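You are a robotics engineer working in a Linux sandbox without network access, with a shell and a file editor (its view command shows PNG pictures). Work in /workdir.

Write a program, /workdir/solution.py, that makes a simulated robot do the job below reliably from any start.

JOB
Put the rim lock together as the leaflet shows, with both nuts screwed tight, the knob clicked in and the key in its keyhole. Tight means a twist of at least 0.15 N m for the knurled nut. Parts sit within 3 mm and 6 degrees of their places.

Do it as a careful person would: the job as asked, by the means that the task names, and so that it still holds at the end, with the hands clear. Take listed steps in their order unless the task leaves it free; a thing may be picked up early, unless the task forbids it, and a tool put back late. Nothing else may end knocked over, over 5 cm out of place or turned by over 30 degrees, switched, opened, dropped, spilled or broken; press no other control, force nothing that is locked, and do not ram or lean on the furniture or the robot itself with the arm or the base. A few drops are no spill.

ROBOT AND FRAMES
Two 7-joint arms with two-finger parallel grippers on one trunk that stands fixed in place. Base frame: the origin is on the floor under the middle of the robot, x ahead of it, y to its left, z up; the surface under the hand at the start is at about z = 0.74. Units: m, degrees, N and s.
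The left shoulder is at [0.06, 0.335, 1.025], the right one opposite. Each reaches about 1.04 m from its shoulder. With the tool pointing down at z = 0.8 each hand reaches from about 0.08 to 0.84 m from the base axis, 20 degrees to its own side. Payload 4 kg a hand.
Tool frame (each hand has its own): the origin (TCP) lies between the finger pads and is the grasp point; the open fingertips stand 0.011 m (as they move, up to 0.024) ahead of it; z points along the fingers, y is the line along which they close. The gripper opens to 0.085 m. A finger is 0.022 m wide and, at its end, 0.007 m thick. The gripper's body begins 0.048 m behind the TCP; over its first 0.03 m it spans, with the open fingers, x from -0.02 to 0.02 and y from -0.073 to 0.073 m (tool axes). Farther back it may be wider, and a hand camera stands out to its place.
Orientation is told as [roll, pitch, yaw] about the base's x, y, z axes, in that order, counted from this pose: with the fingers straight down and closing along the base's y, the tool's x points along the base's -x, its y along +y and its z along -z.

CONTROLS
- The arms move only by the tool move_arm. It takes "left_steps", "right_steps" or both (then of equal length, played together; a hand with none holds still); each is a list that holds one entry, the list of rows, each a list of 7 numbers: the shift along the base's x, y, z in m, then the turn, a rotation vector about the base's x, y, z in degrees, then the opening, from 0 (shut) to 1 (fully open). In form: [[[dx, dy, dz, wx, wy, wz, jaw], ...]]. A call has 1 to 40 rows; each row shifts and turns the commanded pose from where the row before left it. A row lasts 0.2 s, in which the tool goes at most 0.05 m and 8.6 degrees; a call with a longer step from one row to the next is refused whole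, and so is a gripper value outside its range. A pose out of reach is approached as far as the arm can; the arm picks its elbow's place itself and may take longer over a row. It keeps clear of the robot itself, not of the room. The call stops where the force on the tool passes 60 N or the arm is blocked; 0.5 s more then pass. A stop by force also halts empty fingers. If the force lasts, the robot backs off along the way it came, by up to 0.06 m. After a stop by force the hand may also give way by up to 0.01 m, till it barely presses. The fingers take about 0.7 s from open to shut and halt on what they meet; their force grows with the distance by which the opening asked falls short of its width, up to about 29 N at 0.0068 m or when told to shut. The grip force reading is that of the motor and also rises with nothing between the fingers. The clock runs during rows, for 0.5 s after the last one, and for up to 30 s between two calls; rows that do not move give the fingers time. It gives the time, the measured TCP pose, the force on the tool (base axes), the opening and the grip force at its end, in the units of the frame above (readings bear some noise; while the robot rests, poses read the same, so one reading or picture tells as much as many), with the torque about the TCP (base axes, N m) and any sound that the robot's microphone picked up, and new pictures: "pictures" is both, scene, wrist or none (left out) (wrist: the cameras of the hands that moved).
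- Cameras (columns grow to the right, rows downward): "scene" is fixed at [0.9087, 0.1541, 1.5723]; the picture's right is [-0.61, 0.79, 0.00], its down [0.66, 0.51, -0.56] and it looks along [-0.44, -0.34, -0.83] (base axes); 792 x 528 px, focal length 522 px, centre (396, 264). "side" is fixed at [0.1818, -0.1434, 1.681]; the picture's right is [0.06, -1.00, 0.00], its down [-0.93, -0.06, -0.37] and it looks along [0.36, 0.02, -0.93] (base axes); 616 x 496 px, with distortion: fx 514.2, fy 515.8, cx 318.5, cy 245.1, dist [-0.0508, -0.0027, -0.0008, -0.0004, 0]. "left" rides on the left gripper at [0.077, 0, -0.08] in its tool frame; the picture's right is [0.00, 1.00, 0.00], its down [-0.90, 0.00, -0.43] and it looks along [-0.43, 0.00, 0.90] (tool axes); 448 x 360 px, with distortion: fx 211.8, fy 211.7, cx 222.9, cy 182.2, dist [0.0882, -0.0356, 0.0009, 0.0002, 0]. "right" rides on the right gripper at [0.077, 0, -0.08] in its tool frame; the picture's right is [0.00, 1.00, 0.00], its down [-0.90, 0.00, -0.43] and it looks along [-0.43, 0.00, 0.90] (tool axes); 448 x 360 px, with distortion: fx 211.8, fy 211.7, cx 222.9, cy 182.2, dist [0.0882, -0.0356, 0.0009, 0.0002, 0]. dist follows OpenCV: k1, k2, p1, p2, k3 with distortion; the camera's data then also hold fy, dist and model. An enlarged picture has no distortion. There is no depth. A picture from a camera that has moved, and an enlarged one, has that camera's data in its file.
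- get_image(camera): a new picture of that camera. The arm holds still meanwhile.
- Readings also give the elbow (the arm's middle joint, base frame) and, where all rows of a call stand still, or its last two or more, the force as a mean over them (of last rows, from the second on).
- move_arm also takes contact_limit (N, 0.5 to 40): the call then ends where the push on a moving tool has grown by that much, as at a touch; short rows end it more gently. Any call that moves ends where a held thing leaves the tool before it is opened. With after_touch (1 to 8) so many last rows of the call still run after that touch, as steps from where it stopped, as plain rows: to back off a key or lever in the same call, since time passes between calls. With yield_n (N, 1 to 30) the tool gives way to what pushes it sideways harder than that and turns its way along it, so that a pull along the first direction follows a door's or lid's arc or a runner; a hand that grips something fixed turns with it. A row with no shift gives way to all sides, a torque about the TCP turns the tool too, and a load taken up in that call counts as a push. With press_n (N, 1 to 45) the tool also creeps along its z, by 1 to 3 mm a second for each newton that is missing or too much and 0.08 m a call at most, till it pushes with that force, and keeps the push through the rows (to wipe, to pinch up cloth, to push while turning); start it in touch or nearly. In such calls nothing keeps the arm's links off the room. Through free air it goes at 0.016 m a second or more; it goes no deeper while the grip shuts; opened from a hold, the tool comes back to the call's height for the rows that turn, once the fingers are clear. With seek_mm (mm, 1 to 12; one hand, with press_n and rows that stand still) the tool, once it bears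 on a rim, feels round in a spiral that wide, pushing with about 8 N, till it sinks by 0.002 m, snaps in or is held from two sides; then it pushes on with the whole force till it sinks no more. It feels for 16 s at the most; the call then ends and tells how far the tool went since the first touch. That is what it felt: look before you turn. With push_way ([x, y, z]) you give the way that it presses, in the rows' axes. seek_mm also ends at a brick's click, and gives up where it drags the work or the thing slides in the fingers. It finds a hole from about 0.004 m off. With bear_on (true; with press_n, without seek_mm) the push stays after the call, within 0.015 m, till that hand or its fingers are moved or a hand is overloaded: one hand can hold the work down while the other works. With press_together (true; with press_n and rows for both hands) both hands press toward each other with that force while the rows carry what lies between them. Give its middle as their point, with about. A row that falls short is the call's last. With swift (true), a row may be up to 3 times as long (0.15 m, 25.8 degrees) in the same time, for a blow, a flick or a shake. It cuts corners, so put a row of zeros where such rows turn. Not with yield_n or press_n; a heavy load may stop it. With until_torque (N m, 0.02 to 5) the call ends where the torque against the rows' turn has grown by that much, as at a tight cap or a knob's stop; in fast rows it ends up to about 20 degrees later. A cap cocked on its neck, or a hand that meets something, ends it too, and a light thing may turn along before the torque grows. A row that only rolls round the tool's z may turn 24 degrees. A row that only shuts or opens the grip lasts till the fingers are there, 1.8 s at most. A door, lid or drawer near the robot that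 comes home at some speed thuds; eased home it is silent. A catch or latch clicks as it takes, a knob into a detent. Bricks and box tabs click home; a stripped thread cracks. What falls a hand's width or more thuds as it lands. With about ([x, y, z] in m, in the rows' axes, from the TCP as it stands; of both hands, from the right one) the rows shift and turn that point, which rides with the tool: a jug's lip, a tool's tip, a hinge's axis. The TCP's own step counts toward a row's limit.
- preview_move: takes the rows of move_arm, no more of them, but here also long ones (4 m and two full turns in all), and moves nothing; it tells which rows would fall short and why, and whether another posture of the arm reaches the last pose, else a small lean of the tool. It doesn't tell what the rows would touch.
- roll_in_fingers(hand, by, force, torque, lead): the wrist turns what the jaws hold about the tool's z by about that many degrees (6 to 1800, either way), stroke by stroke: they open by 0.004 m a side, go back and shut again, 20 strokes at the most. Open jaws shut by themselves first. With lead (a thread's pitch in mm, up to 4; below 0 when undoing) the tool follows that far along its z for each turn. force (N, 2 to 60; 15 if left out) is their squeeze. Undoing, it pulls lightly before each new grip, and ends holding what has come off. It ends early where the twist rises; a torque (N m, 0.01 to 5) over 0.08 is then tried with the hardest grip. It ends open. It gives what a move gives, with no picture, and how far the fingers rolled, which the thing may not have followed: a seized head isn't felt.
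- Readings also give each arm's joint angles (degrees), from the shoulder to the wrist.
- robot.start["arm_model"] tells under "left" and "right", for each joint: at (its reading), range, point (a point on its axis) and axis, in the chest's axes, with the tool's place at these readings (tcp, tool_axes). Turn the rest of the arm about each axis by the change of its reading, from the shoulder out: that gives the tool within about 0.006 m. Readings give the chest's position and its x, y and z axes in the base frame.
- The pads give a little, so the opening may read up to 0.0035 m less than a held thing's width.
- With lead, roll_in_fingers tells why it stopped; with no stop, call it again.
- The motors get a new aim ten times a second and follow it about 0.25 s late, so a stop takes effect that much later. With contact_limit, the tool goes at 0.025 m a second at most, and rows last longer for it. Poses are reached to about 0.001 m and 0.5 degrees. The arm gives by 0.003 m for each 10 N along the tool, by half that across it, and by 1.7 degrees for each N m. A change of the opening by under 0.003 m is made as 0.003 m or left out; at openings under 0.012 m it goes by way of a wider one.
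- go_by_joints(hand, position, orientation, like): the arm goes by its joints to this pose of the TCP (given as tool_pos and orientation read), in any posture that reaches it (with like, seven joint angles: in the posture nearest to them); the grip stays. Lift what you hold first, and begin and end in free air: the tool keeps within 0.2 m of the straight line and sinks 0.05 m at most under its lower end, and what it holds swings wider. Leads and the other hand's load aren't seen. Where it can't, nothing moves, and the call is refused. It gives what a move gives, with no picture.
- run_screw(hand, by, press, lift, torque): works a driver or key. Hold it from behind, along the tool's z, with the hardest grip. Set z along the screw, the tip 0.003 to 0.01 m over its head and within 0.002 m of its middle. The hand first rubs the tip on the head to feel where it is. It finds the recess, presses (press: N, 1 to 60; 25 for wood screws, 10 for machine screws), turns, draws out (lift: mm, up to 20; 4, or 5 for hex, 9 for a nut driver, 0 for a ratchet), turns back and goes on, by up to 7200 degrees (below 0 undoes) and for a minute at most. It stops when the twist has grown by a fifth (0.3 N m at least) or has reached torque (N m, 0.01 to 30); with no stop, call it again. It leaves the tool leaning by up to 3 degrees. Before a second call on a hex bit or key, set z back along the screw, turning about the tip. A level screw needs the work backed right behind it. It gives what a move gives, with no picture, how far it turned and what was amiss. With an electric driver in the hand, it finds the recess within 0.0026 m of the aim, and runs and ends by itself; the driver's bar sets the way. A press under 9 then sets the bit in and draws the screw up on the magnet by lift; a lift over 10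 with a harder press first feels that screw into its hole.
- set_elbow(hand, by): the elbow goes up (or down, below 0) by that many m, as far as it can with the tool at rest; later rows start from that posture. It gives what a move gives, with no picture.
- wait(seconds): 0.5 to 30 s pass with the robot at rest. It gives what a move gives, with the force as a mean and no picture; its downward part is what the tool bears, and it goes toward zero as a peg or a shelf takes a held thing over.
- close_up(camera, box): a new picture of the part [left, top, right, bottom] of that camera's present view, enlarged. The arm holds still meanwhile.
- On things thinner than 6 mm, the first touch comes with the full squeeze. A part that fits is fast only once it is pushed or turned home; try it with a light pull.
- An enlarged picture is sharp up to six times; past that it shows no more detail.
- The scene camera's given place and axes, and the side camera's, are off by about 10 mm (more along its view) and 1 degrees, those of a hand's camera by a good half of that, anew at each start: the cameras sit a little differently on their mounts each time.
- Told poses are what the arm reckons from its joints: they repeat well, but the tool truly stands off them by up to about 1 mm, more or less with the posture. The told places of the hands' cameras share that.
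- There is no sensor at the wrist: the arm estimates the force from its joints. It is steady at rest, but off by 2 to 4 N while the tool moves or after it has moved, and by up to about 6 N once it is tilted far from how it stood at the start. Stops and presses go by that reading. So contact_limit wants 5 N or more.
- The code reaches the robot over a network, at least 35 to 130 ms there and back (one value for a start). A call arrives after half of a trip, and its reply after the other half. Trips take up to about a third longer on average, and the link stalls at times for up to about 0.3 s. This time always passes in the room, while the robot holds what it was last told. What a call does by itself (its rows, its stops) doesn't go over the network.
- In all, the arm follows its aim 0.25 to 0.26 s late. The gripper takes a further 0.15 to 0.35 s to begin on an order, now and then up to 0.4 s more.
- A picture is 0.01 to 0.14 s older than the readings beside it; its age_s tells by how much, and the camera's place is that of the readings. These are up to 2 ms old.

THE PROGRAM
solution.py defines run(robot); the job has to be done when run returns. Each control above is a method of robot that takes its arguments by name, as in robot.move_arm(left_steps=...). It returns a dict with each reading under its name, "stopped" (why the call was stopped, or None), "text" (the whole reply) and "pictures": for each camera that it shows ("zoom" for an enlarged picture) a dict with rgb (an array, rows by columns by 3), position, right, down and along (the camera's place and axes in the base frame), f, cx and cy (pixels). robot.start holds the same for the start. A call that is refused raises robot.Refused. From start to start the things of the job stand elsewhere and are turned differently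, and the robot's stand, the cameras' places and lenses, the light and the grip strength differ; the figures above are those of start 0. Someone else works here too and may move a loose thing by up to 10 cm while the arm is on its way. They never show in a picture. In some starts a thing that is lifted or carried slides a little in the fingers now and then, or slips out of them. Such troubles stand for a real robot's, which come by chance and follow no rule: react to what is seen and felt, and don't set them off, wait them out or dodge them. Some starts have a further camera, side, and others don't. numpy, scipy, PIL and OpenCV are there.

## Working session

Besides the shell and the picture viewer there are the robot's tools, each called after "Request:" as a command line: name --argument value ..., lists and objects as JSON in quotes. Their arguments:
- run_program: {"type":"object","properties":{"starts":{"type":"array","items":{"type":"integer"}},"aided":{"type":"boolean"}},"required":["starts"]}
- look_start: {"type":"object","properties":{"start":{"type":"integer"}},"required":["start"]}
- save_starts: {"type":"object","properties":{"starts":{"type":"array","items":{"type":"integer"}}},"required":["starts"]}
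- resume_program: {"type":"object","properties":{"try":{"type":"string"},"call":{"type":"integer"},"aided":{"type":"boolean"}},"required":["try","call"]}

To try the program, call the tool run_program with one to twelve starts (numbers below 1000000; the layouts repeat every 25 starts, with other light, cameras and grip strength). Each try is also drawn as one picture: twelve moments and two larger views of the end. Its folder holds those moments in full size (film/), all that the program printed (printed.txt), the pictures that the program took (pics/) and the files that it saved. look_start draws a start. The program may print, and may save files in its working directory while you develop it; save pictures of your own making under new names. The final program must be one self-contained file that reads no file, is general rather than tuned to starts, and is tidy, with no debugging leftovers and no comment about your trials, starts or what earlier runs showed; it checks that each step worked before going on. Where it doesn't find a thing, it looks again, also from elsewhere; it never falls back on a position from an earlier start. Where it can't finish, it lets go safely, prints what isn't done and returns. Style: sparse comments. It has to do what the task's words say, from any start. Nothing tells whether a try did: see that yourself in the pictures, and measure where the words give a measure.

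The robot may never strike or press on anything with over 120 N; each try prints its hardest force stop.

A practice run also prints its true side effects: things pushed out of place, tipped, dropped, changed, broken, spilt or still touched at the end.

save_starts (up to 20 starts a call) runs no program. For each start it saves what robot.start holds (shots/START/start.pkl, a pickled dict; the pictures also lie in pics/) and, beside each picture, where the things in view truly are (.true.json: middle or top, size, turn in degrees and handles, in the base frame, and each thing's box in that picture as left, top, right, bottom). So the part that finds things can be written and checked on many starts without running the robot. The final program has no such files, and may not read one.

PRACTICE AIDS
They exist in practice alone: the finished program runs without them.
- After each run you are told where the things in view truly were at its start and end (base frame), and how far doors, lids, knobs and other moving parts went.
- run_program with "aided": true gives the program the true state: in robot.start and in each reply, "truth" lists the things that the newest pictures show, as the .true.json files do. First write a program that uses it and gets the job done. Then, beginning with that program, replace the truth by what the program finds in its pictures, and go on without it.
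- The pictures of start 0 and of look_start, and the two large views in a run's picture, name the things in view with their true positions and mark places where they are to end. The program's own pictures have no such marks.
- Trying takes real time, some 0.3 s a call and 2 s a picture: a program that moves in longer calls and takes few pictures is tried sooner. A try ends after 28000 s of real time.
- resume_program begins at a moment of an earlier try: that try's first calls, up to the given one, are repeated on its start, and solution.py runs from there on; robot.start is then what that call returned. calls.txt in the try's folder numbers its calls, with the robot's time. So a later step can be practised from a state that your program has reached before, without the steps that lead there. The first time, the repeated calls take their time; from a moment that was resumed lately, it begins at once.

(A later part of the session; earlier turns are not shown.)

```bash
cd /workdir; cat src/d_fit.py src/e_find.py src/f_arm.py
```

```text
# Pictures, and fitting models to the edges in them.

def sample(image, u, v):
    return cv2.remap(image, u.astype(np.float32), v.astype(np.float32), cv2.INTER_LINEAR)


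def tensor(image):
    gx, gy = (cv2.Scharr(image, cv2.CV_32F, *d, scale=1 / 32) for d in ((1, 0), (0, 1)))
    return np.dstack([(gx * gx).sum(2), (gx * gy).sum(2), (gy * gy).sum(2)])


def across(J, nx, ny):
    """Strength of the edge with this normal, less that of a crossing one."""
    normal = J[..., 0] * nx * nx + 2 * J[..., 1] * nx * ny + J[..., 2] * ny * ny
    other = J[..., 0] + J[..., 2] - normal
    return np.maximum(np.sqrt(np.maximum(normal, 0)) - np.sqrt(np.maximum(other, 0)), 0)


def join(tiles):
    """One picture from overlapping ones that were taken from the same place."""
    if len(tiles) == 1:
        return tiles[0]
    f = np.mean([t['f'] for t in tiles])
    size = np.array(tiles[0]['rgb'].shape[1::-1])
    corners = np.array([(np.array([[0, 0], size - 1]) - [t['cx'], t['cy']]) * f / t['f'] for t in tiles])
    lo, hi = corners[:, 0].min(0), corners[:, 1].max(0)
    u, v = np.meshgrid(*[np.minimum(np.arange(n), np.arange(n)[::-1]) + 0.1 for n in size])
    feather = (np.minimum(u, 20) * np.minimum(v, 20))[..., None]
    total = 0
    for t in tiles:
        k = f / t['f']
        warp = np.array([[k, 0, -k * t['cx'] - lo[0]], [0, k, -k * t['cy'] - lo[1]]])
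        total += cv2.warpAffine(np.dstack([t['rgb'] * feather, feather]).astype(np.float32), warp,
                                tuple((hi - lo).astype(int)))
    covered = total[..., 3] > 0.005
    nearest = ndimage.distance_transform_edt(~covered, return_distances=False, return_indices=True)
    total = total[tuple(nearest)]
    return dict(rgb=np.rint(total[..., :3] / total[..., 3:]).astype(np.uint8), f=f, cx=-lo[0], cy=-lo[1])


class View:
    """An undistorted picture from a hand's camera; the fingers hide part of it."""

    def __init__(self, picture, tool, camera, width):
        self.T, self.tool, self.hiding = tool @ camera, tool, [(hand_shape(round(width)), tool)]
        self.f, self.c = picture['f'], np.array([picture['cx'], picture['cy']])
        self.width = width  # dev
        self.rgb = np.asarray(picture['rgb'])
        self.size = np.array(self.rgb.shape[1::-1])
        self.smooth = cv2.GaussianBlur(np.sqrt(self.rgb.astype(np.float32) + 10), (0, 0), 0.8)
        self.J = tensor(self.smooth)
        self.grain = max(0.03, np.percentile(np.sqrt(self.J[..., 0] + self.J[..., 2]), 35))

    @property
    def eye(self):
        return self.T[:3, 3]

    def project(self, points):
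        c = apply(inv(self.T), points)
        return self.f * c[..., :2] / np.maximum(c[..., 2:], 1e-3) + self.c, c[..., 2]

    def rays(self, uv):
        return np.c_[(uv - self.c) / self.f, np.ones(len(uv))] @ self.T[:3, :3].T

    def inside(self, uv, margin=2):
        return ((uv > margin) & (uv < self.size - 1 - margin)).all(-1)

    def trace(self, model, T, others, reach, most):
        """Edge strength along the normals of the model's visible edge points."""
        k = model.outline(apply(inv(T), self.eye))
        k = k[self.inside(self.project(apply(T, model.points[k]))[0])][:2 * most]
        points = apply(T, model.points[k])
        seen = in_sight([(model, T), *others, *self.hiding], self.eye, points)
        k, points = k[seen][:most], points[seen][:most]
        if len(k) < 8:
            return None
        uv, depth = self.project(points)
        n = unit(self.project(points + 1e-4 * model.tangent[k] @ T[:3, :3].T)[0] - uv)[:, ::-1] * [1, -1]
        scale = self.f / np.median(depth)
        half = int(np.clip(reach * scale, 4, 70))
        s = np.arange(-half, half + 1)
        J = sample(self.J, uv[:, :1] + s * n[:, :1], uv[:, 1:] + s * n[:, 1:])
        strength = across(J, n[:, :1], n[:, 1:])
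        # How far a point's picture moves along its normal when the point moves.
        push = np.c_[n * self.f, -(n * (uv - self.c)).sum(1)] / depth[:, None] @ self.T[:3, :3].T
        return Trace(k, points, push, strength, half, scale, self.grain, n)


class Trace:
    def __init__(self, index, points, push, strength, half, scale, grain, normals):
        self.index = index  # dev
        self.points, self.push, self.half, self.scale, self.normals = points, push, half, scale, normals
        a, b, c = strength[:, :-2], strength[:, 1:-1], strength[:, 2:]
        peak = (b >= a) & (b > c)
        self.offset = np.arange(1 - half, half) + np.where(peak, (a - c) / np.minimum(2 * (a - 2 * b + c), -1e-9), 0)
        self.weight = peak * b ** 2 / (b ** 2 + (2 * grain) ** 2) * (0.75 + 0.25 * np.minimum(b / (12 * grain), 1))
        self.tolerance = max(0.8, 0.2 * MM * scale)

    def match(self, shift, width):
        w = self.weight * np.exp(-0.5 * ((self.offset - shift[:, None]) / width) ** 2)
        best = np.arange(len(w)), w.argmax(1)
        return self.offset[best], w[best]

    def support(self, shifts, width):
        """Mean edge evidence for many candidate shifts of the points."""
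        r = int(2 * width + 1)
        bell = np.exp(-0.5 * (np.arange(-r, r + 1) / width) ** 2)
        padded = np.pad(self.weight, ((0, 0), (2 * r, 2 * r)))
        n = self.weight.shape[1] + 2 * r
        field = np.max([padded[:, i:i + n] * g for i, g in enumerate(bell)], 0)
        column = np.clip(np.rint(shifts + self.half - 1 + r), 0, n - 1).astype(int)
        return field[np.arange(len(field)), column].mean(1)

    def score(self, shift):
        """The share of points on edges, in the direction where that is least."""
        w = self.match(shift, 1.3 * self.tolerance)[1]
        facing = (self.normals @ circle(0, 0, 1, 16)[:8].T) ** 4
        return (w @ facing / (facing.sum(0) + 2)).min() / 2 + w.mean() / 2

    def jacobian(self, frame, centre):
        return np.c_[self.push @ frame, np.cross(self.points - centre, self.push) @ frame]


def search(traces, jacobians, spread, play, rng):
    """Random search for the small motion that puts most edge points on edges."""
    best, cov = np.zeros(len(spread)), np.diag(spread ** 2)
    for _ in range(4):
        x = best + rng.standard_normal((500, len(spread))) @ np.linalg.cholesky(cov).T
        x[0] = best
        score = -0.004 * ((x / spread) ** 2).sum(1)
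        for t, J in zip(traces, jacobians):
            width = max(t.tolerance, 0.8 * play * t.scale, 0.3 * np.sqrt(((J @ cov) * J).sum(1).mean()))
            score += t.support(x @ J.T, width) / len(traces)
        top = x[np.argsort(-score)[:20]]
        best, cov = top[0], 0.7 * np.cov(top.T) + 0.06 * cov
    return best


def solve(traces, jacobians, x, prior, bias, widths):
    for width in widths:
        H, g = np.diag(1 / prior ** 2), -bias / prior ** 2
        for t, J in zip(traces, jacobians):
            offset, w = t.match(J @ x, width * t.tolerance)
            w = w * min(1, 60 / len(w)) / t.tolerance ** 2
            H, g = H + J.T @ (J * w[:, None]), g + J.T @ (w * offset)
        x = np.linalg.solve(H, g)
    return x


def fit(model, T, views, spread, others=(), held=False, rounds=3, most=260, play=0.5):
    """Refines a pose; spread is how far off it may be (mm and degrees). A held pose is in tool axes.

    Returns the pose and the share of its edge points that lie on edges. Each of several views may itself be
    out of place by play.
    """
    spread = np.array(spread, float) * np.repeat([MM, np.pi / 180], 3)
    play = play * MM if len(views) > 1 else 1e-6
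    prior = np.r_[spread, np.full(3 * len(views), play)]
    total, score, rng = np.zeros(len(prior)), 0, np.random.default_rng(0)
    for i in range(rounds):
        reach = 2.5 * (spread[:3].max() + model.radius * spread[3:].max() / 2) / (1 + 2 * i) + play
        traces, jacobians = [], []
        for view, own in zip(views, np.arange(6, len(prior)).reshape(-1, 3)):
            frame = view.tool if held else pose(total[own])
            t = view.trace(model, frame @ T, others, reach, most)
            if t:
                J = np.zeros((len(t.points), len(prior)))
                J[:, :6], J[:, own] = t.jacobian(frame[:3, :3], apply(frame @ T, model.centre)), t.push
                traces.append(t)
                jacobians.append(J)
        if not traces:
            return T, 0
        x = np.zeros(len(prior))
        if i < rounds - 1:
            x[:6] = search(traces, [J[:, :6] for J in jacobians], spread / (1 + 3 * i), play * (i == 0), rng)
        x = solve(traces, jacobians, x, prior, total, (2.5, 1.8, 1.3, 1.3))
        total += x
        centre = pose(apply(T, model.centre))
        T = centre @ twist(x[:6]) @ inv(centre) @ T
        score = np.average([t.score(J @ x) for t, J in zip(traces, jacobians)], weights=[len(J) for J in jacobians])
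    return T, score


def likeliest(fits):
    return max(fits, key=lambda f: f[1])


def leaning(model, T):
    """The pose tipped to four sides."""
    middle, level = pose(apply(T, model.centre)), turn(UP, heading(T))
    return [middle @ pose(R=turn(axis, a)) @ inv(middle) @ T for axis in level.T[:2] for a in (-18, 18)]


def hue(model, T, views):
    """Near one if the model's brass and blued faces have their colours in the pictures, less if not."""
    right = []
    for view in views:
        uv = view.project(apply(T, 0.9 * model.points[:150] + 0.1 * model.centre))[0]
        uv = uv[view.inside(uv)]
        if len(uv):
            colours = cast([(model, T)], view.eye, view.rays(uv))[1]
            r, _, b = sample(view.rgb, uv[:, :1], uv[:, 1:])[:, 0].T.astype(float)
            right += [*((r > 1.7 * b) | (r > 190))[colours == BRASS], *(b > 1.1 * r)[colours == BLUE]]
    return min(1, 0.4 + 1.5 * np.mean(right)) if right else 1


# Finding things: outlines as seen from above are slid over the edges of several views.

BINS, LEVEL = 8, 4 * MM


def bin_of(direction):
    return np.arctan2(direction[:, 1], direction[:, 0]) / np.pi * BINS % BINS


@functools.lru_cache(12)
def edges_of(view):
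    """Rays through the edge pixels, the bench-plane direction of each edge, and its weight."""
    xx, xy, yy = view.J.transpose(2, 0, 1)
    normal = 0.5 * np.arctan2(2 * xy, xx - yy)
    nx, ny = np.cos(normal), np.sin(normal)
    strength = across(view.J, nx, ny)
    u, v = np.meshgrid(*map(np.arange, view.size))
    ridge = (strength >= sample(strength, u + nx, v + ny)) & (strength > sample(strength, u - nx, v - ny))
    ridge &= (strength > 2 * view.grain) & view.inside(np.dstack([u, v]), 3)
    uv = np.c_[u[ridge], v[ridge]]
    rays, beside = (r / -r[:, 2:] for r in (view.rays(uv), view.rays(uv + np.c_[-ny[ridge], nx[ridge]])))
    return uv, rays, beside - rays, 1 / (1 + (4 * view.grain / strength[ridge]) ** 2)


def fresh_edges(view, known, blinds):
    """The edges that the known things do not account for, and that the blinds do not cover."""
    edges = edges_of(view)
    mask = np.zeros(view.size[::-1], np.uint8)
    for model, T in known:
        points = apply(T, model.points[model.outline(apply(inv(T), view.eye))])
        points = points[view.inside(view.project(points)[0])]
        u, v = np.rint(view.project(points[in_sight(known, view.eye, points)])[0]).astype(int).T
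        mask[v, u] = 1
    reach = int(1.1 * MM * view.f / (view.eye[2] - BENCH) + 0.5)
    mask = cv2.dilate(mask, cv2.getStructuringElement(cv2.MORPH_ELLIPSE, (2 * reach + 1,) * 2))
    keep = (mask[edges[0][:, 1], edges[0][:, 0]] == 0) & np.isinf(cast(blinds, view.eye, edges[1])[0])
    return [e[keep] for e in edges[1:]]


@functools.cache
def template(model, rest, count):
    R = np.reshape(rest, (3, 3))
    eye = model.centre + 2 * R[2]
    k = model.outline(eye)
    k = k[np.abs(model.tangent[k] @ R[2]) < 0.9][:3 * count]
    k = k[in_sight([(model, np.eye(4))], eye, model.points[k])][:count]
    return (model.points[k] - model.centre) @ R.T, model.tangent[k] @ R.T


class Chart:
    def __init__(self, views, corners, cell, known=(), blinds=()):
        self.views, self.lo, self.cell = views, corners.min(0)[:2], cell
        self.edges = [fresh_edges(view, known, blinds) for view in views]
        self.shape = tuple(np.ceil((corners.max(0)[:2] - self.lo) / cell).astype(int))
        self.pad = int(0.11 / cell) + 40
        self.levels = {}
        self.grid = self.lo + np.moveaxis(np.indices(self.shape), 0, -1) * cell
        self.ground = Terrain(known, BENCH).height(self.grid) if known else np.full(self.shape, np.inf)

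    def level(self, n):
        """Per edge direction, how much more evidence each cell holds than its surroundings."""
        if n not in self.levels:
            total, cover = np.zeros((BINS, *self.shape), np.float32), np.zeros(self.shape, np.float32)
            grid = np.dstack([self.grid, np.full(self.shape, n * LEVEL)])
            for view, (rays, direction, weight) in zip(self.views, self.edges):
                cells = np.rint((view.eye[:2] + rays[:, :2] * (view.eye[2] - n * LEVEL) - self.lo) / self.cell)
                ok = ((cells >= 0) & (cells < self.shape)).all(1)
                (i, j), b, weight = cells[ok].astype(int).T, bin_of(direction[ok]), weight[ok]
                field = np.zeros_like(total)
                for near in (np.floor(b), np.floor(b) + 1):
                    np.maximum.at(field, (near.astype(int) % BINS, i, j), weight * np.minimum(2 - 2 * abs(b - near), 1))
                field = np.array([np.maximum(f, 0.6 * cv2.dilate(f, np.ones((3, 3)))) for f in field])
                total += field - cv2.blur(field.mean(0), (11, 11))
                cover += view.inside(view.project(grid)[0])
            field = (100 * total / np.maximum(cover, 1)).astype(np.int16)
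            self.levels[n] = np.pad(field, ((0, 0), (self.pad,) * 2, (self.pad,) * 2))
        return self.levels[n]

    def matches(self, model, R, floors, most, yaws=None, count=110):
        """The best places for a model that rests turned by R on a floor at one of these heights."""
        points, tangents = template(model, tuple(R.ravel()), count)
        if yaws is None:
            yaws = np.linspace(0, 360, int(np.clip(3 * model.radius / self.cell, 24, 120)), endpoint=False)
        depth = -((model.points - model.centre) @ R[2]).min()
        best, which = np.full(self.shape, -30000, np.int16), np.zeros(self.shape, int)
        options = list(itertools.product(floors, yaws))
        starts = {floor: np.where(self.ground < floor - 4 * MM, -10000, 0).astype(np.int16) for floor in floors}
        for index, (floor, yaw) in enumerate(options):
            spun = turn(UP, yaw)
            cells = np.rint((points @ spun.T)[:, :2] / self.cell).astype(int) + self.pad
            bins = np.rint(bin_of(tangents @ spun.T)).astype(int) % BINS
            score = starts[floor].copy()
            for (i, j), b, n in zip(cells, bins, np.rint((floor + depth + points[:, 2]) / LEVEL)):
                score += self.level(n)[b, i:i + self.shape[0], j:j + self.shape[1]]
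            which[score > best] = index
            best = np.maximum(best, score)
        peaks = np.argwhere(best == ndimage.maximum_filter(best, max(3, int(0.012 / self.cell))))
        found = []
        for cell in peaks[np.argsort(-best[tuple(peaks.T)])[:most]]:
            floor, yaw = options[which[tuple(cell)]]
            T = pose([*self.lo + cell * self.cell, floor + depth], turn(UP, yaw) @ R) @ pose(-model.centre)
            found.append((best[tuple(cell)] / 100 / len(points), T))
        return found


# The arms.

DOWNWARD = np.diag([-1., 1., -1.])
STROKE, REACH, TOUCH = 85.3, 0.729, 6


class Arm:
    def __init__(self, robot, side):
        self.robot, self.side, self.sign = robot, side, 1 if side == 'right' else -1
        start = robot.start
        model = start['arm_model'][side]
        chest = pose(start['chest position'], np.array(start['chest axes']).T)
        joints = apply(chest, [*model['point'], model['tcp']])
        self.shoulder = np.r_[joints[0, :2], joints[1, 2]]
        self.upper, self.fore, self.hand = np.linalg.norm(np.diff(joints[1::2], axis=0), axis=1)
        self.heard = ''
        self.read(start)
        self.aim, self.jaw = self.T, 1
        self.home = pose([0.33, -0.55 * self.sign, 1.08], turn(UP, 90 * self.sign) @ DOWNWARD)
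        self.lens = start['pictures'][side]
        axes = Rotation.from_matrix(np.array([self.lens[k] for k in ('right', 'down', 'along')]).T)
        self.camera = inv(self.T) @ pose(self.lens['position'], axes.as_matrix())

    def read(self, reply):
        turned = Rotation.from_euler('xyz', reply[self.side + '_orientation'], degrees=True)
        self.T = pose(reply[self.side + '_tool_pos'], turned.as_matrix() @ DOWNWARD)
        self.width = reply[self.side + '_grip_width'] / MM
        self.force = np.array(reply[self.side + '_ft_force'])
        self.reply = reply  # dev
        self.heard += str(reply.get('heard') or '')
        return reply.get('stopped')

    @property
    def parked(self):
        return np.linalg.norm(self.T[:3, 3] - self.home[:3, 3]) < 0.02

    def wrist(self, T):
        return T[..., :3, 3] - self.hand * T[..., :3, 2] - self.shoulder

    def joints(self, T):
        """The elbow-up joint angles for one or many tool poses."""
        w = self.wrist(T)
        r, d = np.hypot(w[..., 0], w[..., 1]), np.linalg.norm(w, axis=-1)
        bend = np.arccos(np.clip((d ** 2 - self.upper ** 2 - self.fore ** 2) / (2 * self.upper * self.fore), -1, 1))
        lift = np.arctan2(r, w[..., 2]) - np.arctan2(self.fore * np.sin(bend), self.upper + self.fore * np.cos(bend))
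        azimuth = np.arctan2(w[..., 1], w[..., 0])
        M = Rotation.from_euler('ZY', np.stack([azimuth, lift + bend], -1)).inv().as_matrix() @ T[..., :3, :3]
        return np.degrees(np.stack([
            self.sign * azimuth, lift, 0 * lift, bend, -self.sign * np.arctan2(M[..., 1, 2], M[..., 0, 2]),
            np.arccos(np.clip(M[..., 2, 2], -1, 1)), -self.sign * np.arctan2(-M[..., 2, 1], M[..., 2, 0])], -1))

    def tool(self, q):
        def rotation(axes, *angles):
            return Rotation.from_euler(axes, np.stack(angles, -1), degrees=True).as_matrix()
        upper = rotation('ZY', self.sign * q[0], q[1])
        fore = rotation('ZY', self.sign * q[0], q[1] + q[3])
        R = fore @ rotation('ZYZ', -self.sign * q[4], q[5], 180 - self.sign * q[6])
        return pose(self.shoulder + self.upper * upper[:, 2] + self.fore * fore[:, 2] + self.hand * R[:, 2], R)

    def strain(self, T):
        """Zero for an easy posture, infinite for one out of reach."""
        q, d = np.abs(self.joints(T)), np.linalg.norm(self.wrist(T), axis=-1)
        able = ((d < REACH) & (q[..., 0] < 110) & (q[..., 3] < 138) & (q[..., 4] < 120) & (q[..., 5] > 12)
                & (q[..., 5] < 112) & (q[..., 6] < 163))
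        cost = (np.maximum(d - 0.67, 0) / 0.05) ** 2 + np.maximum(q[..., 6] - 135, 0) / 40 + (q[..., 4] / 90) ** 2
        return np.where(able, cost + np.maximum(28 - q[..., 5], 0) / 16, np.inf)

    def raised(self, T, by):
        """The pose lifted, and drawn in if the arm would fall short."""
        T = pose(UP * by) @ T
        w = self.wrist(T)
        spare = np.sqrt(max(REACH ** 2 - w[2] ** 2, 0)) - np.hypot(*w[:2]) - 1e-4
        return pose(min(spare, 0) * unit(w * [1, 1, 0])) @ T

    def rows(self, rows, **options):
        steps = {self.side + '_steps': [[[*map(float, row), float(self.jaw)] for row in rows]]}
        return self.read(self.robot.move_arm(**steps, pictures='none', **options))

    def move(self, T, step=20, **options):
        """Goes in a straight line, step mm a row; returns why it stopped early, if it did."""
        shift = T[:3, 3] - self.aim[:3, 3]
        spin = Rotation.from_matrix(T[:3, :3] @ self.aim[:3, :3].T).as_rotvec(degrees=True)
        n = int(np.ceil(max(np.linalg.norm(shift) / (step * MM), np.linalg.norm(spin) / 6, 1)))
        for first in range(0, n, 40):
            stopped = self.rows([np.r_[shift, spin] / n] * min(40, n - first), **options)
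            if stopped:
                LOG('   stopped:',stopped[:100],'F',self.force)  # dev
                along = unit(shift) * (unit(shift) @ (self.T - T)[:3, 3])
                self.aim = pose(along) @ T if "row's line" in stopped and np.linalg.norm(spin) < 0.1 else self.T
                return stopped
        self.aim = T
        return None

    def shift(self, by, step=20, **options):
        return self.move(pose(by) @ self.aim, step, **options)

    def feel(self, by, step=3):
        """Shifts until something is touched."""
        return self.shift(by, step, contact_limit=TOUCH)

    def trim(self, T, point):
        """The tool moves in steps of a millimetre; a slight lean takes up what that leaves at this point of it."""
        lever = self.T[:3, :3] @ point
        miss = (apply(T, point) - apply(self.T, point)) * [1, 1, 0]
        LOG('   trim',miss*1e3)  # dev
        if np.linalg.norm(miss) > 0.25 * MM:
            spin = np.cross(UP, miss) / min(lever[2], -0.02)
            spin *= min(1, np.radians(1.1) / np.linalg.norm(spin))
            self.move(pose(self.aim[:3, 3], Rotation.from_rotvec(spin).as_matrix() @ self.T[:3, :3]))

    def press(self, force, rows=10, **options):
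        """Bears down with this force."""
        stopped = self.rows([np.zeros(6)] * rows, press_n=force, push_way=[0, 0, -1], **options)
        LOG('   press',stopped,self.force,(self.T-self.aim)[:3,3]*1e3,[l for l in self.reply['text'].split('\n') if not l.startswith(('left','right','chest'))])  # dev
        self.aim = self.T
        return stopped

    def roll(self, by, torque):
        """Screws on what the fingers hold, or off if by is below zero; returns why it stopped."""
        stopped = self.read(self.robot.roll_in_fingers(hand=self.side, by=by, force=20, torque=torque,
                                                       lead=THREAD if by > 0 else -THREAD))
        LOG('   roll',by,stopped,self.T[:3,3]*1e3,self.width,self.force,[l for l in self.reply['text'].split('\n') if not l.startswith(('left','right','chest'))])  # dev
        self.aim = self.T
        return stopped or ''

    def swing_to(self, T):
        orientation = Rotation.from_matrix(T[:3, :3] @ DOWNWARD).as_euler('xyz', degrees=True)
        try:
            stopped = self.read(self.robot.go_by_joints(hand=self.side, position=T[:3, 3].tolist(),
                                                        orientation=orientation.tolist(), like=self.joints(T).tolist()))
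        except self.robot.Refused as why:
            LOG('   REFUSED',why)  # dev
            path = np.linspace(self.joints(self.aim), self.joints(T), 7)[1:-1]
            return next(filter(None, map(self.move, [*map(self.tool, path), T])), None)
        if stopped:LOG('   swing stopped:',stopped)  # dev
        self.aim = self.T if stopped else T
        return stopped

    def open(self, width):
        self.jaw = np.clip(width / STROKE, 0, 1)
        self.rows([np.zeros(6)])

    def vantages(self, target, distance, tilts, aside=0):
        """Reachable poses from which the camera sees target clear of the fingers, with their costs and sight lines."""
        grid = np.array(list(itertools.product(tilts, range(0, 360, 30), range(0, 360, 20), (5, 15), [aside])))
        grid = grid[(grid[:, 0] > 0) | (grid[:, 1] == 0)]
        sight = Rotation.from_euler('ZYZ', grid[:, [1, 0, 2]], degrees=True).as_matrix() @ DOWNWARD
        T = np.tile(np.eye(4), (len(sight), 1, 1))
        T[:, :3, :3] = sight @ Rotation.from_euler('yx', grid[:, 3:], degrees=True).as_matrix()
        T[:, :3, 3] = target - distance * sight[:, :, 2] - T[:, :3, :3] @ self.camera[:3, 3]
        cost = self.strain(T) + np.abs(self.joints(T) - self.joints(self.T)).max(1) / 150
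        ok = np.isfinite(cost)
        return T[ok], cost[ok], sight[ok, :, 2]

    def photo(self, points, zoom):
        """A view of these points, enlarged at least so much and joined from as many pictures as it takes."""
        lens = self.lens
        size = np.array(lens['rgb'].shape[1::-1])
        K = np.array([[lens['f'], 0, lens['cx']], [0, lens.get('fy', lens['f']), lens['cy']], [0, 0, 1]])
        seen = apply(inv(self.T @ self.camera), points)
        seen = np.clip(seen / np.maximum(seen[:, 2:], 0.01), -1.1, 1.1)
        uv = cv2.projectPoints(seen, np.zeros(3), np.zeros(3), K, np.array(lens.get('dist', np.zeros(5))))[0][:, 0]
        uv = np.clip(uv, 0, size)
        half = size / max(zoom, min(5, *0.99 * size / (np.ptp(uv, axis=0) + 1))) / 2
        spans = []
        for lo, hi, h, full in zip(uv.min(0), uv.max(0), half, size):
            n = max(1, int(np.ceil((hi - lo - 0.2 * h) / (1.8 * h))))
            spans.append(np.clip(np.linspace(lo + h, hi - h, n) if n > 1 else [(lo + hi) / 2], h, full - h))
        self.read(self.robot.wait(seconds=0.5))
        tiles = [self.robot.close_up(camera=self.side, box=np.r_[c - half, c + half].tolist())['pictures']['zoom']
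                 for c in itertools.product(*spans)]
        return View(join(tiles), self.T, self.camera, self.width)
```

```bash
cd /workdir; cat src/g_terrain.py src/h_parts.py src/i_bench.py src/j_plan.py
```

```text
# Keeping the hands off things.

class Terrain:
    """The height of everything on the bench, on a 1 mm grid; a margin widens the things by so many mm."""
    ORIGIN, SHAPE = np.array([0, -0.9]), (1300, 1800)

    def __init__(self, bodies, bench):
        top = np.full(self.SHAPE, bench, np.float32)
        faces = []
        for model, T in bodies:
            for f in model.faces:
                f = apply(T, f)
                faces += zip(f[..., 2].max(1), np.rint((f[..., :2] - self.ORIGIN)[..., ::-1] / MM).astype(np.int32))
        for z, outline in sorted(faces, key=lambda f: f[0]):
            cv2.fillPoly(top, [outline], z)
        self.tops = {0: top}

    def height(self, points, margin=9):
        if margin not in self.tops:
            grow = cv2.dilate if margin > 0 else cv2.erode
            self.tops[margin] = grow(self.tops[0], np.ones((2 * abs(margin) + 1,) * 2))
        cells = np.clip(np.rint((points[..., :2] - self.ORIGIN) / MM), 0, np.array(self.SHAPE) - 1).astype(int)
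        return self.tops[margin][cells[..., 0], cells[..., 1]]

    def gap(self, points, margin=9):
        return (points[:, 2] - self.height(points, margin)).min()

    def fall(self, points):
        """How far these points would fall to rest; less than zero if they are sunk in."""
        most = self.gap(points, -2)
        return most if most < 3 * MM else max(self.gap(points, 2), 0)

    def airy(self, T, points, gap=10 * MM):
        return self.gap(apply(T, points)) > gap

    def crowding(self, T, width):
        """Zero for a hand with room around its fingers, infinite for one that touches something."""
        fingers, body = hand_points(round(width))
        if self.gap(apply(T, body), 5) > 3 * MM:
            fingers = apply(T, fingers)
            for margin, cost in ((9, 0), (5, 0.2), (2, 0.7), (0, 2)):
                if self.gap(fingers, margin) > 0.3 * MM:
                    return cost + 0.7 * (not self.airy(T, body))
        return np.inf


# The parts, and the ways to take hold of them.

class Part:
    """goal: its place in the case. entry: the height above that at which it is lined up, in mm.

    sites: where to pinch it, as (point, width, line of closing or None for any across z, depths of the fingertips
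    under the point, cost). rests: the ways it can lie, as its upward direction, the right way first.
    twins: turns that change nothing at the goal. alikes: other poses that look nearly the same.
    drop: the height at which it is let go. proud: how far above its goal it may stop and yet be in.
    """

    def __init__(self, name, shape, goal, entry, sites, rests, twins=(np.eye(4),), alikes=(), rolls=False,
                 lead_in=0, drop=0, proud=4.5, steepest=55, peg=False):
        self.name, self.shape, self.goal, self.entry, self.sites = name, shape, goal, entry * MM, sites
        self.rests, self.twins, self.alikes, self.rolls = unit(np.array(rests, float)), twins, alikes, rolls
        self.lead_in, self.drop, self.proud = lead_in * MM, drop * MM, proud * MM
        self.steepest, self.peg = steepest, peg
        self.T, self.holder, self.placed, self.attempts, self.tried, self.misses = None, None, False, 0, [], []

    @property
    def centre(self):
        return apply(self.T, self.shape.centre)

    @property
    def points(self):
        return apply(self.T, self.shape.points[:800])

    def lying(self, rest):
        """The pose at rest on a floor at the origin, rolled no more than it has to be."""
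        if self.rolls:
            rest = turn(UP, np.degrees(np.arctan2(self.T[2, 1], self.T[2, 0]))) @ rest
        R = swing(unit(rest), UP)
        return pose(-R @ self.shape.centre * [1, 1, 0] - UP * (self.shape.points @ rest).min(), R)

    def grips(self, up, skews):
        """The holds on the part when this direction of it points up: tool poses in its frame, widths and costs.

        With each comes the pose from which the fingers shut; from a skew one, they turn the part as they do.
        """
        upright = abs(up[2]) > 0.75
        floor = UP * np.sign(up[2]) if upright else up
        level = unit(np.cross(UP, up) + 1e-6 * Y)
        spins = range(0, 360, 15) if upright else [a + b for a in (0, 180) for b in (0, 5, -5, 11, -11, 19, -19, 28, -28)]
        pitches = np.radians(np.arange(0, 360, 9))[:, None]
        found = []
        for point, width, closing, depths, cost in self.sites:
            pivot = pose(np.array(point) * MM)
            skewed = [(pivot @ pose(R=turn(up, a)) @ inv(pivot), abs(a) / 10) for a in skews
                      if not (a and upright and closing is None)]
            for y in [turn(UP, a) @ level for a in spins] if closing is None else [closing, -closing]:
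                first = X if y[2] else UP
                zs = first * np.cos(pitches) + np.cross(y, first) * np.sin(pitches)
                for z in zs[(np.maximum(zs @ up, zs @ floor) < -0.55) & (abs(y @ up) < 0.5)]:
                    x = np.cross(y, z)
                    slope = abs(x @ floor) + 1e-6
                    for k, depth in enumerate(depths):
                        # A slanted finger holds the part near its lower corner.
                        aside = max(0, 11 - 0.4 * depth / slope) if slope > 0.08 else 0
                        past = (depth - (11 - aside) * slope) / -(z @ floor)
                        origin = point + (past - tip(width)) * z + aside * np.sign(x @ floor) * x
                        grip = pose(origin * MM, np.c_[x, y, z])
                        found += [(grip, S @ grip, width, cost + 0.6 * k + extra) for S, extra in skewed]
        return [np.array(column) for column in zip(*found)]

    def span(self, grip, width):
        """How wide the fingers have to be for this pose of theirs to clear all of the part, in mm."""
        x, y, z = (apply(inv(grip), self.shape.points[:1500]) / MM).T
        return 2 * np.abs(y[(np.abs(x) < 11.7) & (z < tip(width) + 0.7)]).max(initial=0)


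def kit():
    """The parts in the leaflet's order."""
    def spins(step):
        return [at(yaw=a) for a in range(0, 360, step)]

    def lever(name, colour, side, z, entry):
        sites = [((x, 0, 2), 19.8, Y, (3, 1.4), c) for x, c in ((22, 0), (14, 0.5))]
        return Part(name, lever_shape(colour, side), at(*PINS[0], z), entry, sites, [UP, -UP], drop=1.5, proud=4)

    def nut(post):
        return Part('knurled nut', nut_shape(), at(*post, 38), 11, [((0, 0, 8.5), 25.2, None, (5, 3, 1), 0)],
                    [UP, X, -UP], spins(30), rolls=True, proud=8.2, steepest=2.5, peg=True)

    screws = [at(0, 0, PITCH * a / 360, a) for a in range(-360, 361, 45) if a]
    flip = pose(R=turn(X, 180))
    return [
        Part('latch spring', spring_shape(), at(-53.8, 27.1, FLOOR + 5) @ pose(R=turn(Y, 90)), 6,
             [((0, 0, z), 10, None, (2.8, 1.8), abs(z) / 4) for z in (0, -7, 7, -16, 16)], [X, UP],
             [T @ F for T in spins(5) for F in (np.eye(4), flip)], screws, rolls=True, drop=4.4),
        Part('latch bolt', latch_shape(), at(25.5, 27.1, FLOOR), 10,
             [((x, 0, 5.2), 7.6, Y, (3.7, 1.7, -0.5), abs(x - 8) / 15) for x in (8, -4, 18, -18, -36)]
             + [((42, 0, 9), 17.5, Y, (6, 2), 3), ((8, 0, 5.2), 10.4, UP, (3, 1), 0), ((44, 0, 7), 14, UP, (7,), 3)],
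             [UP, Y, -Y, -UP], lead_in=6),
        Part('follower', follower_shape(), at(*HUB, FLOOR - 2.7, 0.7), 15,
             [((0, 0, 17), 17.8, None, (2.9,), 0), ((0, 0, 15.5), 17.8, None, (7, 4.5), 0.5)],
             [UP, (0.95, -0.32, 0), (-0.95, -0.32, 0), -UP], alikes=spins(90)[1:], peg=True),
        Part('dead bolt', dead_bolt_shape(), at(*PINS[0], FLOOR), 19,
             [((x, 0, 2.85), 19.6, Y, (1.7,), abs(x - 40) / 15) for x in (40, 30, 18, 0)]
             + [((64, 0, 8), 21.6, Y, (6, 2, -1.5), 1.5), ((64, 0, 7), 14, UP, (7, 2), 0)],
             [UP, Y, -Y, (0.12, 0, -1)]),
        lever('brass lever', BRASS, 1, FLOOR + 5.8, 13), lever('blued lever', BLUE, -1, FLOOR + 9.8, 9),
        Part('lock cover', Model(cover_solids()), at(0, 0, RIM), 13,
             [((*HUB, 8), 26, turn(UP, a) @ X, (4.8,), abs(a) / 40) for a in range(-75, 91, 15)], [UP], steepest=20),
        nut(POSTS[0]), nut(POSTS[1]),
        Part('door knob', knob_shape(), at(*HUB, 20), 33,
             [((0, 0, 58.2), 44, None, (16, 11, 6), 0)] + [((0, 0, z), 10.7, None, (5, 3), 5) for z in (17, 11)],
             [(0.95, 0, 0.31), UP, -UP], spins(90), [at(yaw=a) for a in (-30, -15, 15, 30, 45)], rolls=True, proud=7,
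             peg=True),
        Part('door key', key_shape(), at(*KEYHOLE, 12), 29,
             [((0, 0, 59.9), 4.3, Y, (9, 6, 1.5), 0), ((0, 0, 33), 6, X, (2,), 3)], [UP, Y, -Y], steepest=50, peg=True)]


# Looking at the bench.

LOWEST = 48 * MM


class Trouble(Exception):
    pass


class Bench:
    """What is known of the bench, and the arms that look at it."""

    def __init__(self, robot):
        self.arms = [Arm(robot, 'left'), Arm(robot, 'right')]
        self.parts = kit()
        self.spring, self.latch, self.follower, *_, self.cover = self.parts[:7]
        self.nuts, (self.knob, self.key) = self.parts[7:9], self.parts[9:]
        self.case, self.case_shape, self.closed_shape = None, case_shape(), case_shape(closed=True)
        self.fixtures, self.blinds = [], []
        self.terrain = Terrain([], 0.93)

    def bodies(self, *but):
        return self.fixtures + [(p.shape, p.T) for p in self.parts if p not in but and p.T is not None]

    def loose(self, *but):
        return [p for p in self.parts if p not in but and p.T is not None and not p.placed]

    def near(self, part, reach=0.06):
        """The things that might hide some of this part."""
        return [(model, T) for model, T in self.bodies(part)
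                if np.linalg.norm(apply(T, model.centre) - part.centre) < model.radius + part.shape.radius + reach]

    def map(self, *but):
        self.terrain = Terrain(self.bodies(*but) + self.blinds, BENCH)

    def park(self, arm):
        if not arm.parked:
            self.swing(arm, arm.home)

    def travel(self, arm, T, load=np.zeros((0, 3))):
        self.park(self.arms[arm is self.arms[0]])
        return self.swing(arm, T, load)

    def swing(self, arm, T, load=np.zeros((0, 3))):
        """Up, across and down, no higher than it takes to clear everything."""
        points = np.concatenate([*hand_points(round(arm.width)), load])[::3]
        for level in np.arange(min(arm.aim[2, 3], T[2, 3]), 1.15, 0.008):
            a, b = (arm.raised(P, level - P[2, 3]) if level > P[2, 3] else P for P in (arm.aim, T))
            qa, qb = arm.joints(a), arm.joints(b)
            path = np.linspace(qa, qb, int(np.abs((qb - qa) * [4, 4, 0, 3, 2, 2, 1]).max() / 6) + 2)
            if all(self.terrain.airy(P, points, 12 * MM) and apply(P, points)[:, 2].min() > BENCH + LOWEST
                   for P in map(arm.tool, path)):
                break
        stopped = a is not arm.aim and arm.move(a)
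        return stopped or arm.swing_to(b) or (b is not T and arm.move(T))

    def go_to_see(self, options, gap=15 * MM):
        """Takes the cheapest of these (cost, arm, pose) that has room."""
        for _, arm, T in sorted(options, key=lambda o: o[0]):
            if self.terrain.airy(T, np.concatenate(hand_points(round(arm.width))), gap):
                self.travel(arm, T)
                return arm
        raise Trouble('there is no room to look')

    def overlook(self, target, height, half, zoom):
        """A view from above of the square around target."""
        options = []
        for arm in self.arms:
            poses, costs, lines = arm.vantages(target, height, (0, 10, 20, 30, 40))
            costs += np.degrees(np.arccos(np.minimum(-lines[:, 2], 1))) / 10
            options += [(cost, arm, T) for cost, T in zip(costs, poses)]
        return self.go_to_see(options).photo(target + ring(circle(0, 0, half), 0), zoom)

    def find_case(self):
        for x, y in (0.62, -0.04), (0.6, 0.2), (0.6, -0.28), (0.42, 0.1), (0.42, -0.15), (0.76, 0):
            target = np.array([x, y, BENCH])
            view = self.overlook(target, 0.42, 0.22, 2.5)
            matches = Chart([view], around(target, 0.25), 2 * MM).matches(
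                self.case_shape, np.eye(3), BENCH + np.array([-0.012, 0, 0.012]), 3, count=220)
            T, score = likeliest(fit(self.case_shape, T @ at(yaw=yaw), [view], (3, 3, 5, 1, 1, 1.5))
                                 for _, T in matches for yaw in (0, 180))
            LOG('case',round(score,2),T[:3,3],heading(T))  # dev
            if score > 0.48:
                return T
        raise Trouble('the lock case was not found')

    def sightings(self, arm):
        """The case's corners as this hand's camera sees them in unlike postures."""
        model, seen, turns = self.case_shape, [], []
        for distance, aside in ((0.34, 20), (0.21, -12), (0.34, -20), (0.21, 12), (0.3, 0)) * 2:
            poses, costs, _ = arm.vantages(apply(self.case, model.centre), distance, (0, 15, 30, 42), aside)
            if turns:
                costs -= 2 * np.min([(R.inv() * Rotation.from_matrix(poses[:, :3, :3])).magnitude()
                                     + 2 * np.linalg.norm(poses[:, :3, 2] - R.as_matrix()[:, 2], axis=1)
                                     for R in turns], 0)
            self.go_to_see([(cost, arm, T) for cost, T in zip(costs, poses)])
            turns.append(Rotation.from_matrix(arm.T[:3, :3]))
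            view = arm.photo(around(apply(self.case, model.corners), 8 * MM), 2.6)
            (_, T), = Chart([view], around(self.case[:3, 3], 0.125), MM).matches(
                model, np.eye(3), self.case[2, 3] + np.arange(-12, 13, 4) * MM, 1,
                heading(self.case) + np.arange(-2, 3), 220)
            T, score = fit(model, T, [view], (1.5, 1.5, 3, 0.8, 0.8, 0.7), rounds=4, most=500)
            LOG(' cal',arm.side,round(score,2),T[:3,3]*1e3,round(heading(T),2),round(lean(T),2))  # dev
            if score > 0.45:
                seen.append((arm, view.tool, apply(inv(view.T) @ T, model.corners)))
            if len(seen) == 5:
                return seen
        raise Trouble('the lock case could not be seen well enough')

    def calibrate(self):
        """Finds where the cameras truly sit on the hands, and with that where the case is."""
        seen = [s for arm in self.arms for s in self.sightings(arm)]

        def misfit(x):
            case, mounts = self.case @ twist(x[:6]), dict(zip(self.arms, x[6:].reshape(2, 6)))
            errors = [(case[2, 3] - BENCH) / (0.5 * MM), case[2, :2] / 0.001]
            errors += [m / [0.004, 0.004, 0.01, 0.01, 0.01, 0.01] for m in mounts.values()]
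            for arm, tool, points in seen:
                error = apply(inv(tool @ arm.camera @ twist(mounts[arm])) @ case, self.case_shape.corners) - points
                error -= 0.6 * unit(points) * (error * unit(points)).sum(1, keepdims=True)
                errors.append(error.ravel() / (0.6 * MM))
            return np.hstack(errors)

        best = least_squares(misfit, np.zeros(18), loss='soft_l1', x_scale=1e-3)
        self.case = self.case @ twist(best.x[:6])
        for arm, mount in zip(self.arms, best.x[6:].reshape(2, 6)):
            arm.camera = arm.camera @ twist(mount)
        LOG(' mounts',best.x[6:]*np.tile(np.repeat([1e3,57.3],3),2),best.fun[15:].reshape(10,-1).std(1),'case',self.case[:3,3]*1e3,heading(self.case),lean(self.case))  # dev

    def spot(self, u, v):
        return apply(self.case, np.array([u, v, 0]) * MM)

    def find_leaflet(self, views):
        model = leaflet_shape()
        for u in 0, -120, 120:
            views = views + [self.overlook(self.spot(u, 170), 0.37, 0.2, 3)]
            chart = Chart(views, np.array([self.spot(-380, 100), self.spot(380, 320)]), 3 * MM)
            (_, T), = chart.matches(model, np.eye(3), [BENCH + 3 * MM], 1, heading(self.case) + np.arange(-14, 15), 300)
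            T, score = fit(model, T, views, (3, 3, 0.5, 0.3, 0.3, 0.7))
            LOG('leaflet',round(score,2),apply(inv(self.case),T[:3,3])*1e3,heading(inv(self.case)@T))  # dev
            if score > 0.33:
                return [(leaflet_room(), pose([*T[:2, 3], BENCH], turn(UP, heading(T))))]
        return [(leaflet_room(), self.case @ at(u, 125)) for u in (-100, 100)]

    def sweep(self, wider=0):
        return [self.overlook(self.spot(u * (1 + wider / 12), v * (1 + wider / 12)), 0.37, 0.165, 4)
                for u, v in ((190, -150), (190, 60), (0, -150), (-190, -150), (-190, 60), (0, 60))]

    def get_bearings(self):
        for arm in self.arms:
            arm.swing_to(arm.home)
        self.case = self.find_case()
        self.terrain = Terrain([(Model([box(WOOD, -700, 700, -420, 500, 0, 85)], 50), self.case)]
                               + [(leaflet_room(), self.case @ at(u, 115)) for u in (-100, 100, 500)], BENCH)
        self.calibrate()
        views = self.sweep()
        self.blinds = self.find_leaflet([views[1], *views[4:]]) + [(surroundings(), self.case)]
        self.fixtures = [(self.case_shape, self.case)]
        for model, u in (lever_board_shape(), -175), (key_board_shape(), 165.3):
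            T, score = fit(model, self.case @ at(u), views, (1.5, 1.5, 0.2, 0.1, 0.1, 0.5))
            LOG('board',round(score,2),untwist(inv(self.case)@T)*np.repeat([1e3,57.3],3))  # dev
            self.fixtures.append((model, T))
        levers, keys = (T for _, T in self.fixtures[1:])
        holders = {'brass lever': levers @ at(-28, -38, 17), 'blued lever': levers @ at(-28, 0, 17),
                   'door key': keys @ at(25.7, 26, 7.6) @ pose(R=turn(Y, 4))}
        for part in self.parts:
            part.T = part.holder = holders.get(part.name)
        self.survey(views)

    def survey(self, views, region=None, wanted=None):
        """Checks the loose parts against these views, and searches them for those that are not where they were."""
        if region is None:
            region = np.array([self.spot(u, v) for u in (-340, 360) for v in (-290, 240)])
        for part in self.loose():
            showing = [v for v in views if v.inside(v.project(part.points)[0]).mean() > 0.9]
            if showing:
                T, score = fit(part.shape, part.T, showing, (1.5, 1.5, 0.7, 1, 1, 2), self.near(part))
                LOG(' check',part.name,round(score,2),(apply(T,part.shape.centre)-part.centre)*1e3)  # dev
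                part.T = T if score > 0.33 else None
        for part in sorted(self.parts, key=lambda p: -p.shape.radius - 0.01 * (p in self.nuts)):
            if part.T is None:
                chart = Chart(views, region, 1.25 * MM, self.bodies(), self.blinds)
                T, score = self.search(part, chart, 4, 0.48)
                LOG(' found',part.name,round(score,2),*([apply(inv(self.case)@T,part.shape.centre)*1e3,'up',T[2,:3]] if score else []))  # dev
                part.T = T if score > (0.22 if part is wanted else 0.36) else None
        for v in views:DUMP('survey',v,self)  # dev
        self.map()

    def search(self, part, chart, most, enough):
        """The pose in which the part best explains the chart's edges."""
        model, others = part.shape, self.bodies(part)
        ground = Terrain(others, BENCH)

        def judge(T, tilt=3):
            centre = apply(T, model.centre)
            near = [(m, P) for m, P in others if np.linalg.norm(apply(P, m.centre) - centre) < m.radius + 0.08]
            T, score = fit(model, T, chart.views, (1.5, 1.5, 1.5, tilt, tilt, 4), near, most=160)
            score *= all(np.linalg.norm(centre - p.centre) > 8 * MM for p in self.loose(part))
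            score *= 0.7 ** sum(np.linalg.norm(centre - miss) < 8 * MM for miss in part.misses)
            score *= 0.8 ** (ground.fall(apply(T, model.points[:800])) > 5 * MM)
            return T, score * hue(model, T, chart.views)

        best = np.eye(4), -1
        for floors in (0, 8, 15), (22, 30, 38):
            for k, rest in enumerate(part.rests):
                matches = chart.matches(model, swing(rest, UP), BENCH + np.array(floors) * MM, most)
                fits = [judge(T) for _, T in matches]
                first, _ = likeliest(fits)
                T, score = likeliest(fits + [judge(first @ A) for A in part.alikes])
                if 0.18 < score < enough:
                    T, score = likeliest([(T, score)] + [judge(L, 5) for L in leaning(model, T)])
                LOG('      ',floors[0],k,np.round([f[1] for f in fits],2),round(score,2))  # dev
                best = likeliest([best, (T, score * (0.87 if k or floors[0] else 1))])
                if best[1] > enough:
                    return best
        return best

    def close_looks(self, part, margin):
        """Two near views of the part from unlike directions."""
        views, others = [], self.near(part)
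        samples = part.points[:40] + UP * MM
        for _ in range(2):
            options = []
            for arm in self.arms if not views else [arm]:
                poses, costs, lines = arm.vantages(part.centre, 0.16 + part.shape.radius, (0, 15, 28, 40))
                for line in np.unique(lines.round(6), axis=0):
                    same = np.abs(lines - line).max(1) < 1e-5
                    costs[same] += 4 * (1 - in_sight(others, part.centre - 0.2 * line, samples).mean())
                if views:
                    costs += 5 * np.maximum(0.8 - np.linalg.norm(lines - unit(part.centre - views[0].eye), axis=1), 0)
                options += [(cost + 0.4 * arm.parked, arm, T) for cost, T in zip(costs, poses)]
            arm = self.go_to_see(options)
            views.append(arm.photo(around(part.points, margin), 3))
        return views

    def inspect(self, part):
        """Measures how the part lies; false if it is not where it was thought to be."""
        self.map()
        views, model, others = self.close_looks(part, 12 * MM), part.shape, self.near(part)
        ground = Terrain(self.bodies(part), BENCH)
        fits = [fit(model, T, views, (2, 2, 2, 5, 5, 5), others, rounds=4) for T in [part.T] + leaning(model, part.T)]
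        T, score = likeliest(fits)
        if score < 0.6 or T[2, :3] @ part.rests[0] < 0.9 and not part.rolls:
            found, _ = self.search(part, Chart(views, around(part.points, 0.02), 0.8 * MM, others, self.blinds), 2, 0.65)
            T, score = likeliest([(T, score), fit(model, found, views, (1, 1, 1, 4, 4, 4), others)])
        T, score = likeliest([(T, score)] + [fit(model, T @ A, views, (1, 1, 1, 3, 3, 5), others) for A in part.alikes])
        fall = ground.fall(apply(T, model.points[:800]))
        if abs(fall) < 6 * MM:
            settled, support = fit(model, pose(-UP * fall) @ T, views, (1, 1, 0.3, 1.5, 1.5, 1.5), others)
            T, score = (settled, support) if support > score - 0.06 else (T, score)
        score *= hue(model, T, views)
        LOG(' inspect',part.name,round(score,2),np.round([f[1] for f in fits],2),apply(inv(self.case)@T,model.centre)*1e3,'moved',(apply(T,model.centre)-part.centre)*1e3,'up',T[2,:3],'fall %.1f %.1f'%(fall*1e3,ground.fall(apply(T, model.points[:800]))*1e3))  # dev
        part.T = T
        for v in views:DUMP('inspect '+part.name,v,self)  # dev
        return score > 0.43

    def locate(self, part):
        """Looks where the part was last, then around there, then everywhere."""
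        last = None if part.T is None else part.centre * [1, 1, 0] + UP * BENCH
        for attempt in range(5):
            if part.T is not None:
                guess = part.centre
                if self.inspect(part):
                    return self.map()
                part.misses.append(guess)
            part.T = None
            if attempt in (0, 2) and last is not None:
                shifts = np.array([[1], [-1]]) * (0.07 * X if attempt else 0.04 * Y)
                self.survey([self.overlook(last + shift, 0.36, 0.17, 4) for shift in shifts], around(last, 0.18), part)
            elif attempt < 4:
                self.survey(self.sweep(attempt), wanted=part)
        raise Trouble(f'the {part.name} was not found')


# Choosing an arm and a grip.

HOVER = 45 * MM
Plan = collections.namedtuple('Plan', 'arm grip approach width opening target cost')


def awkwardness(T):
    """The cost of a leaning tool."""
    return (np.degrees(np.arccos(np.minimum(-T[..., 2, 2], 1))) / 28) ** 2 + (T[..., 2, 1] / 0.17) ** 2


def plan_move(arms, terrain, part, T, targets, final, skews=(0,)):
    """The easiest way to take the part from T to one of the targets, or None. The terrain is without the part."""
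    holds = part.grips(T[2, :3], skews)
    if not holds:
        return None
    grips, approaches, widths, costs = holds
    for tried in part.tried:
        costs = costs + 1.2 * np.exp(-np.linalg.norm(grips[:, :3, :3] - tried[:3, :3], axis=(1, 2)) ** 2 / 0.5)
    picks = T @ approaches
    costs = np.array([np.maximum(arm.strain(picks), arm.strain(picks @ pose(-UP * HOVER))) + 0.3 * arm.parked
                      for arm in arms]) + costs + awkwardness(picks)
    ups = np.einsum('ti,gij->gtj', targets[:, 2, :3], grips[:, :3, :3])
    steepest = np.cos(np.radians(part.steepest if final else 56))
    g, t = np.nonzero((-ups[..., 2] > steepest) & (np.abs(ups[..., 1]) < (0.2 if final else 0.85))
                      & np.isfinite(costs).any(0)[:, None])
    if not len(g):
        return None
    places = targets[t] @ grips[g]
    # The camera has to see past the part to its underside.
    sight = unit(places[:, :3, :3] @ arms[0].camera[:3, 3])[:, 2]
    total = costs[:, g] + awkwardness(places) + final * 40 * np.maximum(sight - 0.9, 0)
    total += [np.maximum(arm.strain(places), arm.strain(pose(UP * HOVER) @ places))
              + np.abs(arm.joints(picks)[g, 6] - arm.joints(places)[:, 6]) / 600 for arm in arms]

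    @functools.cache
    def room_to_pick(k):
        if part.span(grips[k], widths[k]) < widths[k] + 1.4:
            least = max(widths[k], part.span(approaches[k], widths[k]) - 1.4)
            return min((max(terrain.crowding(picks[k] @ pose(-UP * back), least + gap) for back in (0, 0.02)) + cost,
                        least + gap) for gap, cost in ((9, 0), (6, 0.3), (3.5, 1)))
        return np.inf, 0

    @functools.cache
    def room_to_place(k):
        return terrain.crowding(places[k], widths[g[k]] + 0.5)

    best = None
    for a, k in zip(*np.unravel_index(np.argsort(total, axis=None), total.shape)):
        if total[a, k] >= (best.cost if best else np.inf):
            break
        cost, opening = room_to_pick(g[k])
        if total[a, k] + cost < (best.cost if best else np.inf):
            cost += total[a, k] + room_to_place(k)
            if cost < (best.cost if best else np.inf):
                best = Plan(arms[a], grips[g[k]], approaches[g[k]], widths[g[k]], opening, targets[t[k]], cost)
    return best
```

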